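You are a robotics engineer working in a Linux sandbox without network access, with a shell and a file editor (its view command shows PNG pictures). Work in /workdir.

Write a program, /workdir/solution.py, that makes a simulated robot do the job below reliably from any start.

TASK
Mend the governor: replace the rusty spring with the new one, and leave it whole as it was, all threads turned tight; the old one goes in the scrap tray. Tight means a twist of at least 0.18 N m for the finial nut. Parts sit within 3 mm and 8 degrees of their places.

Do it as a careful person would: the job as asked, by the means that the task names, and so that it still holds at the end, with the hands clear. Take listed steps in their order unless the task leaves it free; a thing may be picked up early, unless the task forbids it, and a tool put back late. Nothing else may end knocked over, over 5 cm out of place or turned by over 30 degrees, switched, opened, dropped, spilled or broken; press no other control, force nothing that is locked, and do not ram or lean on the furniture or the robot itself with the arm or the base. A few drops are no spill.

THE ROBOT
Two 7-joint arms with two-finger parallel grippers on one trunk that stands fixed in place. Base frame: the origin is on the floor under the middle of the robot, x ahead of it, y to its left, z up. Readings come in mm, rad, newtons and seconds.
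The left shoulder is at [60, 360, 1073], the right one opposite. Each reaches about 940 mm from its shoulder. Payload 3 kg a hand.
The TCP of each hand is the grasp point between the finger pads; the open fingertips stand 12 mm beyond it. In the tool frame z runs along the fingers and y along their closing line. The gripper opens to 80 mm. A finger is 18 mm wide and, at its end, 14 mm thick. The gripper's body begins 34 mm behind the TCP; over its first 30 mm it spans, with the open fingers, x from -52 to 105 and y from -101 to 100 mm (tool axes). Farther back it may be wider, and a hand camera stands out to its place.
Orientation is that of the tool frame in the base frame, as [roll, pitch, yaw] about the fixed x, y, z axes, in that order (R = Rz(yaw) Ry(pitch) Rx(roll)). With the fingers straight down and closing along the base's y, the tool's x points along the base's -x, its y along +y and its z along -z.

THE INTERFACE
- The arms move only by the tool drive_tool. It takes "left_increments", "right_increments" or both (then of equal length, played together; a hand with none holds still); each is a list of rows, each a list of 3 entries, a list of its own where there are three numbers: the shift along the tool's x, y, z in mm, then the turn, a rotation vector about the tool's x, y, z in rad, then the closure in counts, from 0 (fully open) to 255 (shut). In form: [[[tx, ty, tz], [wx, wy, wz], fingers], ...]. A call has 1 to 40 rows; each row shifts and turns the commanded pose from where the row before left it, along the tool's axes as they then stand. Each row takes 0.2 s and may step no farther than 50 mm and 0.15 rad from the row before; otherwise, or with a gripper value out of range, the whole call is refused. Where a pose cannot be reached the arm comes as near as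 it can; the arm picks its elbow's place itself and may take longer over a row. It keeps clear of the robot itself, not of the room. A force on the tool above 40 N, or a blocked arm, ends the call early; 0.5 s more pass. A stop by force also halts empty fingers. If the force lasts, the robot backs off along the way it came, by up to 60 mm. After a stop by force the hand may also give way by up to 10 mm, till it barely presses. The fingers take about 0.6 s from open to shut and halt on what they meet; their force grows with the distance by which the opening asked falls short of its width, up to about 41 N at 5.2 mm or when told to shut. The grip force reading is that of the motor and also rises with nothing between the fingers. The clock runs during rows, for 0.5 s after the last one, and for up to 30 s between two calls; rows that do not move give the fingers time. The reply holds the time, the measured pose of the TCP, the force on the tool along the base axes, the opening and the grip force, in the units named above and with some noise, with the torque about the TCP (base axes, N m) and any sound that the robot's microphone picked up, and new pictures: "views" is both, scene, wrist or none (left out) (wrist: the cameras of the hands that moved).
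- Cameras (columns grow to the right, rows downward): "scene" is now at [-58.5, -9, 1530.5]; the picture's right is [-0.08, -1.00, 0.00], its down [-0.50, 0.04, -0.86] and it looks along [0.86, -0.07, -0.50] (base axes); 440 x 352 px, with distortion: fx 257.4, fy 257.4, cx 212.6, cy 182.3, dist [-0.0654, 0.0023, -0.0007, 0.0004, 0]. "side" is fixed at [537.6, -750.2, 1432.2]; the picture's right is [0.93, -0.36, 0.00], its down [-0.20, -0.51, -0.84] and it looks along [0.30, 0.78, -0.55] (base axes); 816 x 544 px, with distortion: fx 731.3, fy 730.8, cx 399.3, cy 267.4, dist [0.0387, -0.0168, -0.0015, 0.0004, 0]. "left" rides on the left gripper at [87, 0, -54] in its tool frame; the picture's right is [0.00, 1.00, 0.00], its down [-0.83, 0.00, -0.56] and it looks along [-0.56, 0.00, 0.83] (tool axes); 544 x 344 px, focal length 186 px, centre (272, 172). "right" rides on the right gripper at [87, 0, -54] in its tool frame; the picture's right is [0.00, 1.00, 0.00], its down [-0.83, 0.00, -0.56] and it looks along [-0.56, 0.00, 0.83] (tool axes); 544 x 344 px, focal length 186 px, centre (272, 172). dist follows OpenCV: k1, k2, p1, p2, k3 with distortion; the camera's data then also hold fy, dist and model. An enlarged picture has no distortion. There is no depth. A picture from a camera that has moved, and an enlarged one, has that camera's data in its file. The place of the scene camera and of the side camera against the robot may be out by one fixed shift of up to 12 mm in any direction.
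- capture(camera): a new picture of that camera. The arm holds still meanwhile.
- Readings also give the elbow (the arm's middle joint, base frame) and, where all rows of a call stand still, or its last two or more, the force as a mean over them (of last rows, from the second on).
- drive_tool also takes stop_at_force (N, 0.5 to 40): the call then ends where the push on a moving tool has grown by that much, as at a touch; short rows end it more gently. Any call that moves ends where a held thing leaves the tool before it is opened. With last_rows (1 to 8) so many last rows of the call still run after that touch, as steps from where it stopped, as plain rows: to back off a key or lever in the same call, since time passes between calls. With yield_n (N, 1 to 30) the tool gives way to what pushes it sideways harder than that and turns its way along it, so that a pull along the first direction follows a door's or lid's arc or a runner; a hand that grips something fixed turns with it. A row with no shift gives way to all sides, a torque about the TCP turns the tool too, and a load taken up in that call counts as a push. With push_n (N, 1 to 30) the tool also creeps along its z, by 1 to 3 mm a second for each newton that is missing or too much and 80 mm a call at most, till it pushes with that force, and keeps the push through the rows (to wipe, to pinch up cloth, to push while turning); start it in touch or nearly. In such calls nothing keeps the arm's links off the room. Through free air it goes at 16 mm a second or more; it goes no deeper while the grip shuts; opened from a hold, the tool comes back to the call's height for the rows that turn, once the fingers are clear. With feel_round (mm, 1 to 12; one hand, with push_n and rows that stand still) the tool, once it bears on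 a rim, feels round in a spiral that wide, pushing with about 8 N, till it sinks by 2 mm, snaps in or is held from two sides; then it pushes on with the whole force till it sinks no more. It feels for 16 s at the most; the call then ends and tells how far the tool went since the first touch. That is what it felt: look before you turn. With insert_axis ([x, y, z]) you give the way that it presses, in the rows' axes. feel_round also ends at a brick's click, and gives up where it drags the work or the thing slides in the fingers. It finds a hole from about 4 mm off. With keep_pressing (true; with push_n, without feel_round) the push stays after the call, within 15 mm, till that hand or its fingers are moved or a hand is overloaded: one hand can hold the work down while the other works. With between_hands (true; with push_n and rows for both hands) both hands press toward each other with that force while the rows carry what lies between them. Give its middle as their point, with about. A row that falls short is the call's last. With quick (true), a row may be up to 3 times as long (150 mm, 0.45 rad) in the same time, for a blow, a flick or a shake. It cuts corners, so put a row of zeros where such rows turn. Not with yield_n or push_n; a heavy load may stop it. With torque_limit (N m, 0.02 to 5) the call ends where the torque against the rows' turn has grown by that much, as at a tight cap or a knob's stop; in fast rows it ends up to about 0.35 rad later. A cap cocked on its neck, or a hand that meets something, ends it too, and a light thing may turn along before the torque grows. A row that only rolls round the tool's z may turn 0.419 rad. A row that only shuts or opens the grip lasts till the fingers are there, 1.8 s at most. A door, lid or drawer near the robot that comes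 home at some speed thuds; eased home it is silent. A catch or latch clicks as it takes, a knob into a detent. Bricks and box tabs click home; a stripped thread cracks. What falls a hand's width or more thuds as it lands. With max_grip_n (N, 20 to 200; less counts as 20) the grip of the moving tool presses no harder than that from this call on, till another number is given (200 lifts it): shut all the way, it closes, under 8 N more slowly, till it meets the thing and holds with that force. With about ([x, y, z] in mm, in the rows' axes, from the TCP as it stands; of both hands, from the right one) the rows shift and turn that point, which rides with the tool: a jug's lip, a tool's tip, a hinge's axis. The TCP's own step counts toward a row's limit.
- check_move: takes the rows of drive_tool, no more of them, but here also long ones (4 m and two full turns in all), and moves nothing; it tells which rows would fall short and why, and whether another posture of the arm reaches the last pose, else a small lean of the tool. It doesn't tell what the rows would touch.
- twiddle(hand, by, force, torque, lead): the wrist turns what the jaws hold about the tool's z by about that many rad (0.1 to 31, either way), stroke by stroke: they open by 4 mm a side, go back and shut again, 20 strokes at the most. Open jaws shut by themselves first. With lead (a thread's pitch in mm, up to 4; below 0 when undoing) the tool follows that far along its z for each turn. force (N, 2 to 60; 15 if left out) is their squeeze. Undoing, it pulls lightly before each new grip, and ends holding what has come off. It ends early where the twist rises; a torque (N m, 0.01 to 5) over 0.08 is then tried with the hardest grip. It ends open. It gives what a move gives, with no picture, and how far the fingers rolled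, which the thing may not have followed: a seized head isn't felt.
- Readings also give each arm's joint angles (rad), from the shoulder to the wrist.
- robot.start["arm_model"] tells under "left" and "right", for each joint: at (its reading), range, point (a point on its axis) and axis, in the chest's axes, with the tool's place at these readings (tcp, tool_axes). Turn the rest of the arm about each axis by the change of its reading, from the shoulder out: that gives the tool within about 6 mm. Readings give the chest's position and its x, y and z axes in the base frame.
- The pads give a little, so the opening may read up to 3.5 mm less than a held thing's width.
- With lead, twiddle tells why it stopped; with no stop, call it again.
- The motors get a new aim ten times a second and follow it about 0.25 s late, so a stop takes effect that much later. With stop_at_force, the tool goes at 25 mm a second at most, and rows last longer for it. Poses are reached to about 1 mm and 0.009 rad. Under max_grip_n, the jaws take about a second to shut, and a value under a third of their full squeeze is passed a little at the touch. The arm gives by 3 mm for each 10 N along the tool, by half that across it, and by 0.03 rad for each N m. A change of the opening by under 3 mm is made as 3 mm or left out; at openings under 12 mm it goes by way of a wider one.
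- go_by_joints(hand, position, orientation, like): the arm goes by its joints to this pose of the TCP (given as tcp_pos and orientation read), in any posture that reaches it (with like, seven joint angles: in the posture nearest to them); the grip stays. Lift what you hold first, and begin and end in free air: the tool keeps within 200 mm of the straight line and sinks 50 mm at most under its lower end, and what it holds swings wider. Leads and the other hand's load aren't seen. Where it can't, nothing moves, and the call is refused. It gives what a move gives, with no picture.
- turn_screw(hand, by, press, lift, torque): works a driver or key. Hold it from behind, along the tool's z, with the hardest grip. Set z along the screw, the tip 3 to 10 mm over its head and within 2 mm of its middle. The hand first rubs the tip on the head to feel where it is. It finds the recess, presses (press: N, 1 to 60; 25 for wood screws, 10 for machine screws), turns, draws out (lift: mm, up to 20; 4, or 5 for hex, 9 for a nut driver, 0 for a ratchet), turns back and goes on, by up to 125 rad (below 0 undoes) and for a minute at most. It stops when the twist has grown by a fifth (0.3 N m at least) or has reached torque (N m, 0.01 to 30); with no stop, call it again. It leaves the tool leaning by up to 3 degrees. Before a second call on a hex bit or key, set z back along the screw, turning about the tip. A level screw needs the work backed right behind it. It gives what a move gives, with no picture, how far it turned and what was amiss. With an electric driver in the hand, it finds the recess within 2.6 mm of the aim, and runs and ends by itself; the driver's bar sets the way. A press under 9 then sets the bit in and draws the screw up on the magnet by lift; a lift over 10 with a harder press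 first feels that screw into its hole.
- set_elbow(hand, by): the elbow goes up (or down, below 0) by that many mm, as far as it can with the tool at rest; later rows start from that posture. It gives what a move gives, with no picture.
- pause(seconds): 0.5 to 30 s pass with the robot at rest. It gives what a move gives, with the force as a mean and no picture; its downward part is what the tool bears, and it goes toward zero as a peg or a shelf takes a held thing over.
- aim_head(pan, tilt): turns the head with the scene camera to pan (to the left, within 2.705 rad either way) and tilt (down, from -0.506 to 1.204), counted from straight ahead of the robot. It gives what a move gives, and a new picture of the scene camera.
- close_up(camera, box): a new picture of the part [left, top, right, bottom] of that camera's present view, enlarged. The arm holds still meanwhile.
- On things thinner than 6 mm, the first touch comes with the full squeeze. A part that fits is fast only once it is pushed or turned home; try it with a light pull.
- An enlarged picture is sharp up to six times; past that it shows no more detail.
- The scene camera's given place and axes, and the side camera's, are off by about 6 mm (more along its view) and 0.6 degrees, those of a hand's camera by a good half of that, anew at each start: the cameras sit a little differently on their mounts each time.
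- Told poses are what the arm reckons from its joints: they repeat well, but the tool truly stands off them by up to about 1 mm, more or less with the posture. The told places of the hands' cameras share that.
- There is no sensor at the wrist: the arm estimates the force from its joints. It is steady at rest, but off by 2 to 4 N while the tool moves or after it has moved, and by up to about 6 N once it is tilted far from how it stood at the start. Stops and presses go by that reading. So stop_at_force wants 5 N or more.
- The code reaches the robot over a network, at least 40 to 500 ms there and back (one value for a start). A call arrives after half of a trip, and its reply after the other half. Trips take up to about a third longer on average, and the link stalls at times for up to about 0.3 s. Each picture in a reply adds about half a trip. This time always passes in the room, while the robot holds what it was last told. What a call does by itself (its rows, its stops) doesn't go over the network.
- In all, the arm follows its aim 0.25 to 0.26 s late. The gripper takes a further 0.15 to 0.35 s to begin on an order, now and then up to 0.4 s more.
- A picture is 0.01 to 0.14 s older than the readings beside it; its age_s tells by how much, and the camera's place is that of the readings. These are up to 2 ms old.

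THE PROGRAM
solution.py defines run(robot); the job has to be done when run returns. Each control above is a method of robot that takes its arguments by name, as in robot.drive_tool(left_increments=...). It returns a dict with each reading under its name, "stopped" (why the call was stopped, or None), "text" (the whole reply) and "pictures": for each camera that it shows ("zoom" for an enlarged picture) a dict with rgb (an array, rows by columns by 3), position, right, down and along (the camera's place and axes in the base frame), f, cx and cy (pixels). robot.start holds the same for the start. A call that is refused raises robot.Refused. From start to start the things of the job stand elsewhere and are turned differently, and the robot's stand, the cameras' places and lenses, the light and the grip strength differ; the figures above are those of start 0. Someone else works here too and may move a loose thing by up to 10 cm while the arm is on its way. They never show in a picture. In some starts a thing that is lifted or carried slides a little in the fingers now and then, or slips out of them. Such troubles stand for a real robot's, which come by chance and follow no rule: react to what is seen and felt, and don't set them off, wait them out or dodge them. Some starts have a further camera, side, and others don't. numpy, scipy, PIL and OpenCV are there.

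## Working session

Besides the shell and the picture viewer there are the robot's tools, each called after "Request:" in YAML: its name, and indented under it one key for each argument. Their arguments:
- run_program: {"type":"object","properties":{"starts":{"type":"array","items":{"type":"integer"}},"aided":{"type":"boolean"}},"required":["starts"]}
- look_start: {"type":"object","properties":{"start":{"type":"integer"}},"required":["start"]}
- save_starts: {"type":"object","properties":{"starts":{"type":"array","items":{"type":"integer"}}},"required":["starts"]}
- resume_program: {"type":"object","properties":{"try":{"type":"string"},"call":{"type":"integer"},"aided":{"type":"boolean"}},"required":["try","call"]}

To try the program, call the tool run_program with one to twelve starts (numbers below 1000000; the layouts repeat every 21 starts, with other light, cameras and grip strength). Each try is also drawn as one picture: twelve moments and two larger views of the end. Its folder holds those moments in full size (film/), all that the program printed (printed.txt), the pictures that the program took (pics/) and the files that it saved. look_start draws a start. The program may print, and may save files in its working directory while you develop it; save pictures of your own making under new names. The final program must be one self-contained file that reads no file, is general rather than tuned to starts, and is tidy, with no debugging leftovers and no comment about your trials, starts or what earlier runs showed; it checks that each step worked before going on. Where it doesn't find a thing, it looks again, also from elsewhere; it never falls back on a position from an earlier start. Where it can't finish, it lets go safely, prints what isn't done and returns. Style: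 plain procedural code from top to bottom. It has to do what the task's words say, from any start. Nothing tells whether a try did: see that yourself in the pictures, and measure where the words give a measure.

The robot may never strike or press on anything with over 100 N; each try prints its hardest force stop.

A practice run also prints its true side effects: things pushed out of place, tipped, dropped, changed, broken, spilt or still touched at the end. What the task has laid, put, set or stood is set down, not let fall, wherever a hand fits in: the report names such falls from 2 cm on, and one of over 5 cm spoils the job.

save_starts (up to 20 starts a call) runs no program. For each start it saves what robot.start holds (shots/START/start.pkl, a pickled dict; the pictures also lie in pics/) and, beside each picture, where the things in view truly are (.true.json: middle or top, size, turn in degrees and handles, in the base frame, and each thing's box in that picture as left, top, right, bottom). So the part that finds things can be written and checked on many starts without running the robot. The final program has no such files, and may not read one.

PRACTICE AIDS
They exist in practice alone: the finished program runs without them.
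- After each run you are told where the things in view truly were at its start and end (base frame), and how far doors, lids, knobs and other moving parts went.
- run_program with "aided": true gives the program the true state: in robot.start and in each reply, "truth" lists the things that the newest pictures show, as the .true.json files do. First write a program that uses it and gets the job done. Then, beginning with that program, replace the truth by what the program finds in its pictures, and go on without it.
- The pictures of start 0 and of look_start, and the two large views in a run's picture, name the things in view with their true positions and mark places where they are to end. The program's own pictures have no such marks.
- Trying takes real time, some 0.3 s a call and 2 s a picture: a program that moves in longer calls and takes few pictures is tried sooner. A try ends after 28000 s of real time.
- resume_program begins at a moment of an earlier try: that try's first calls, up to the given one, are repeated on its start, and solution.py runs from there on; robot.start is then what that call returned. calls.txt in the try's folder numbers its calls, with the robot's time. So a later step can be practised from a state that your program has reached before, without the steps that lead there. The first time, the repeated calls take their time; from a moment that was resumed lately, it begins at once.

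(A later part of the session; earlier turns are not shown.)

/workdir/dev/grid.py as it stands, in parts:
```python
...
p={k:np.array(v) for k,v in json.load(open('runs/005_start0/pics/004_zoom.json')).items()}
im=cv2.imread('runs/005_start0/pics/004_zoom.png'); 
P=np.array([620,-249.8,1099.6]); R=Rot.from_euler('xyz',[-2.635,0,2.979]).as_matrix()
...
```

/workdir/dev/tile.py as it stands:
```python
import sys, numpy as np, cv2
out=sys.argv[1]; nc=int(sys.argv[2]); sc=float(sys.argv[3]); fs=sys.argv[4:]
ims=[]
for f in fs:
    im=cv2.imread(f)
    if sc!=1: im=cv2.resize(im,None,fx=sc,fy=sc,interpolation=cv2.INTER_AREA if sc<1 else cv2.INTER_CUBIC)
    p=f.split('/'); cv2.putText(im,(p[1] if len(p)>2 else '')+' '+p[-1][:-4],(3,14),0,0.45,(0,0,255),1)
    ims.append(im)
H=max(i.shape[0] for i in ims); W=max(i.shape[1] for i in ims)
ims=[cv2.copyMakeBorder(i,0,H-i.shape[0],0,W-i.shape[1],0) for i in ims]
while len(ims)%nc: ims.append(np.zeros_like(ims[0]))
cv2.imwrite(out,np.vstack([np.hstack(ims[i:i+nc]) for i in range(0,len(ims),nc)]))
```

View /tmp/ends.png

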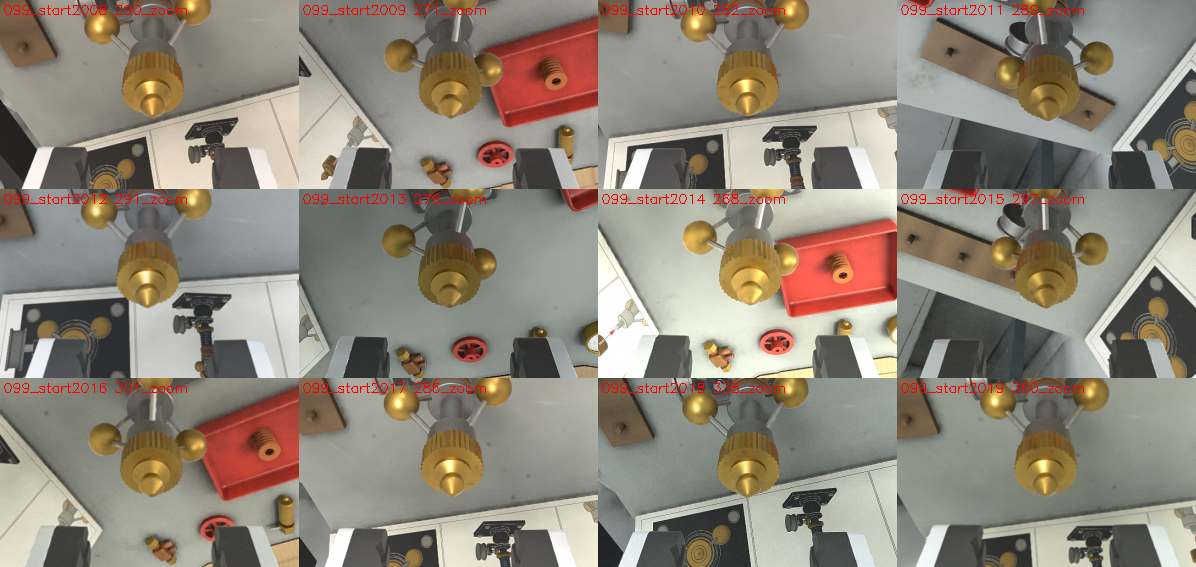

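View /workdir/runs/099_start2012/film.png

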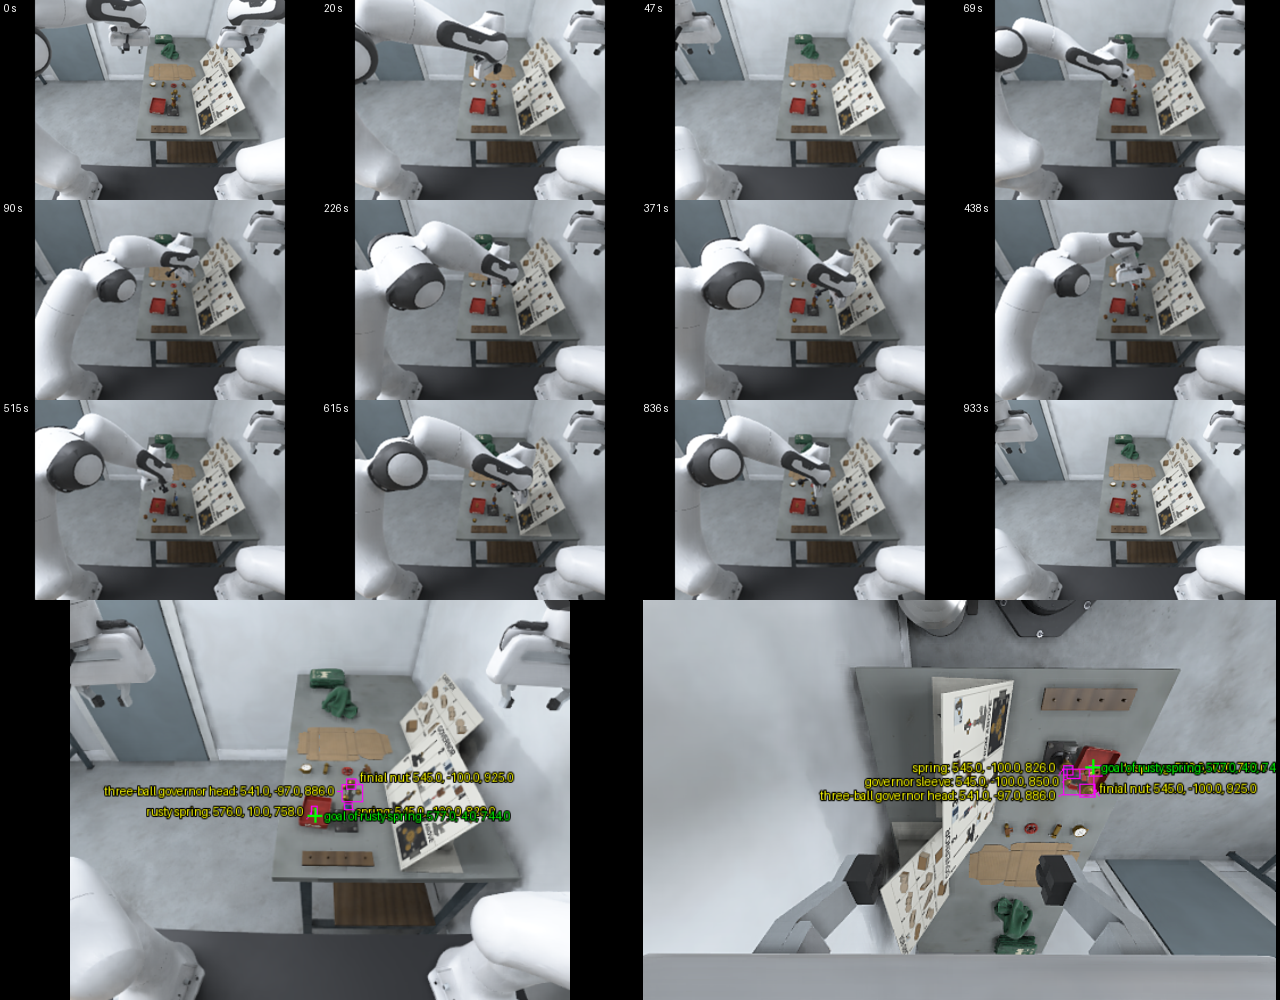

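```bash
cd /workdir && for s in 2008 2017 2018; do echo $s; ls runs/099_start$s/pics/*_zoom.png | sed 's/.*\///; s/_zoom.png//' | tr '\n' ' '; echo; done; python dev/tile.py /tmp/s2008.png 8 0.3 $(ls runs/099_start2008/pics/*_zoom.png | tail -n +7); python dev/tile.py /tmp/s2017.png 8 0.3 $(ls runs/099_start2017/pics/*_zoom.png | tail -n +7); python dev/tile.py /tmp/s2018.png 8 0.3 $(ls runs/099_start2018/pics/*_zoom.png | tail -n +7); python - <<'EOF'
from PIL import Image
ims=[Image.open(f'/tmp/s{s}.png') for s in (2008,2017,2018)]
W=max(i.width for i in ims);H=sum(i.height+12 for i in ims)
o=Image.new('RGB',(W,H),'white');y=0
for i in ims:o.paste(i,(0,y));y+=i.height+12
o.save('/tmp/slips.png');print(o.size)
EOF
```

```text
2008
009 016 023 030 033 037 041 045 049 058 089 094 107 110 122 127 141 146 159 162 166 188 191 197 207 216 221 229 235 241 249 255 260 268 290 293 297 313 316 
2017
009 016 023 030 033 037 041 045 049 056 097 103 115 120 133 139 151 154 158 185 189 194 203 209 216 224 232 237 245 251 256 264 286 289 293 309 312 
2018
009 016 023 030 034 037 041 045 052 059 084 089 102 123 128 143 148 161 164 170 191 194 202 210 221 229 237 242 248 277 281 287 295 302 308 316 338 341 344 360 363 
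(1304, 1478)
```

View /tmp/slips.png

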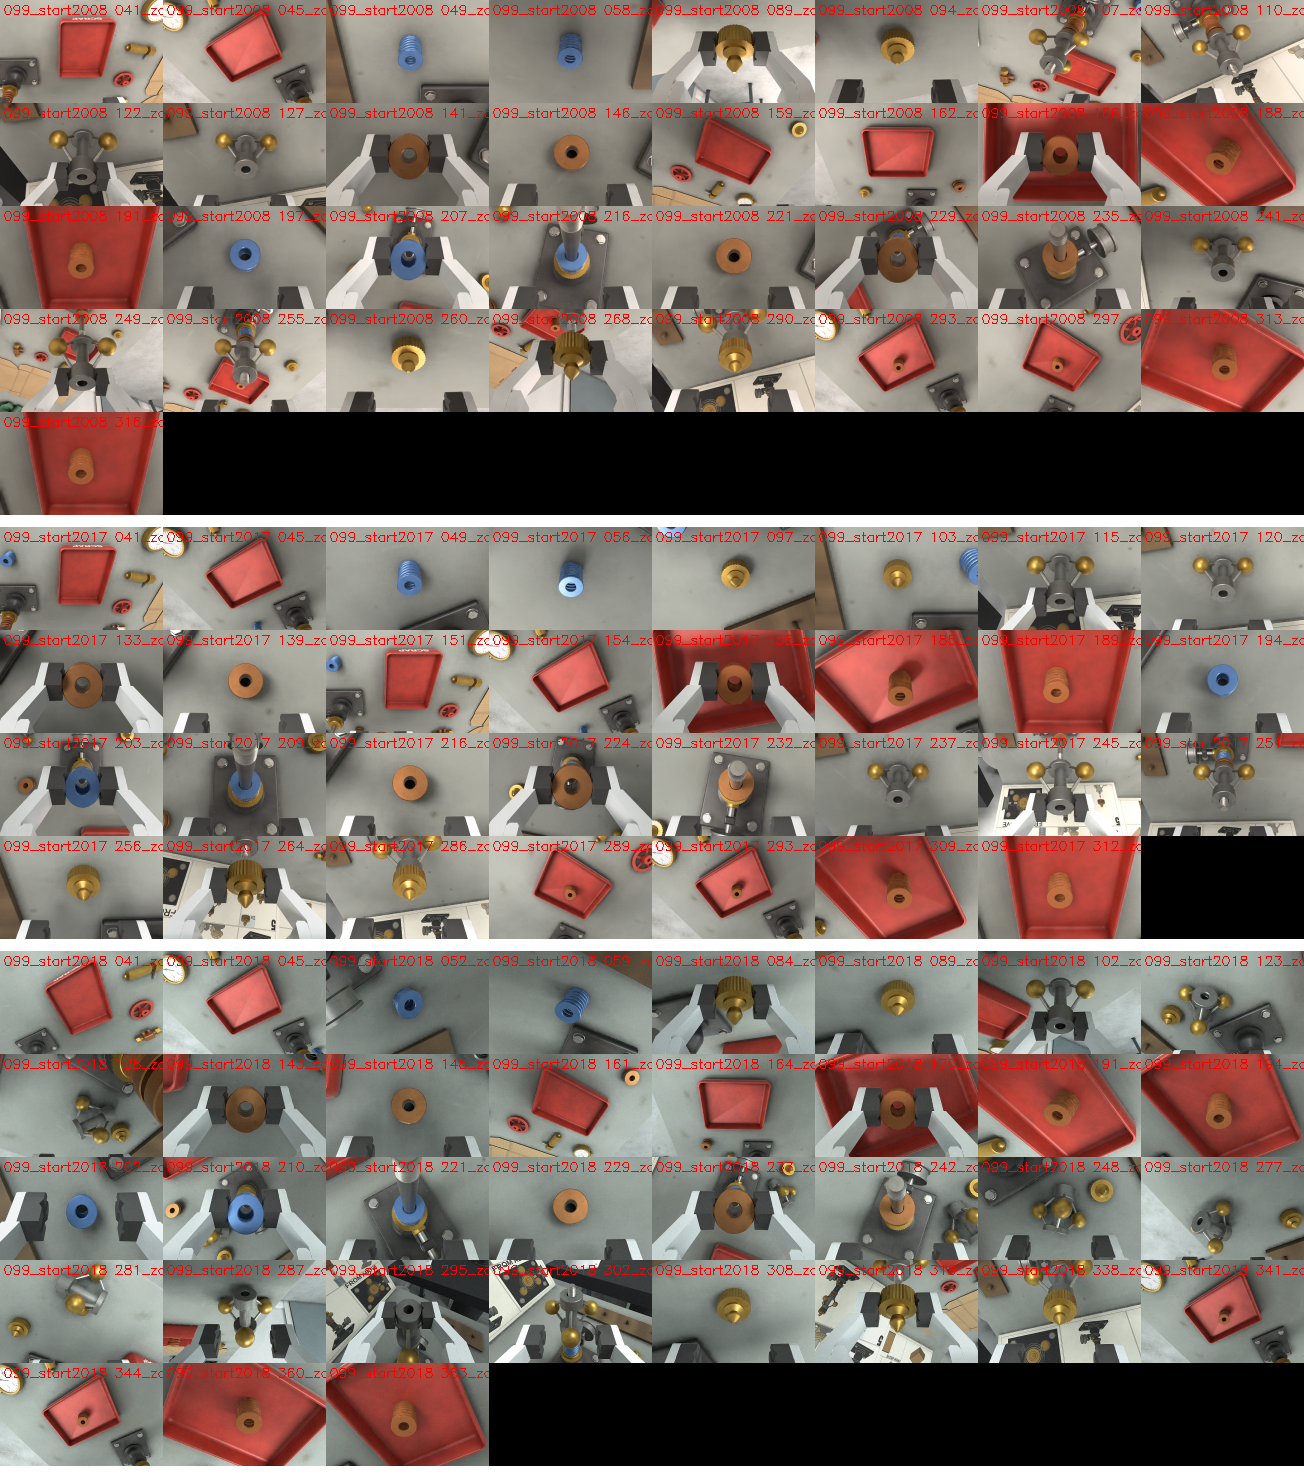

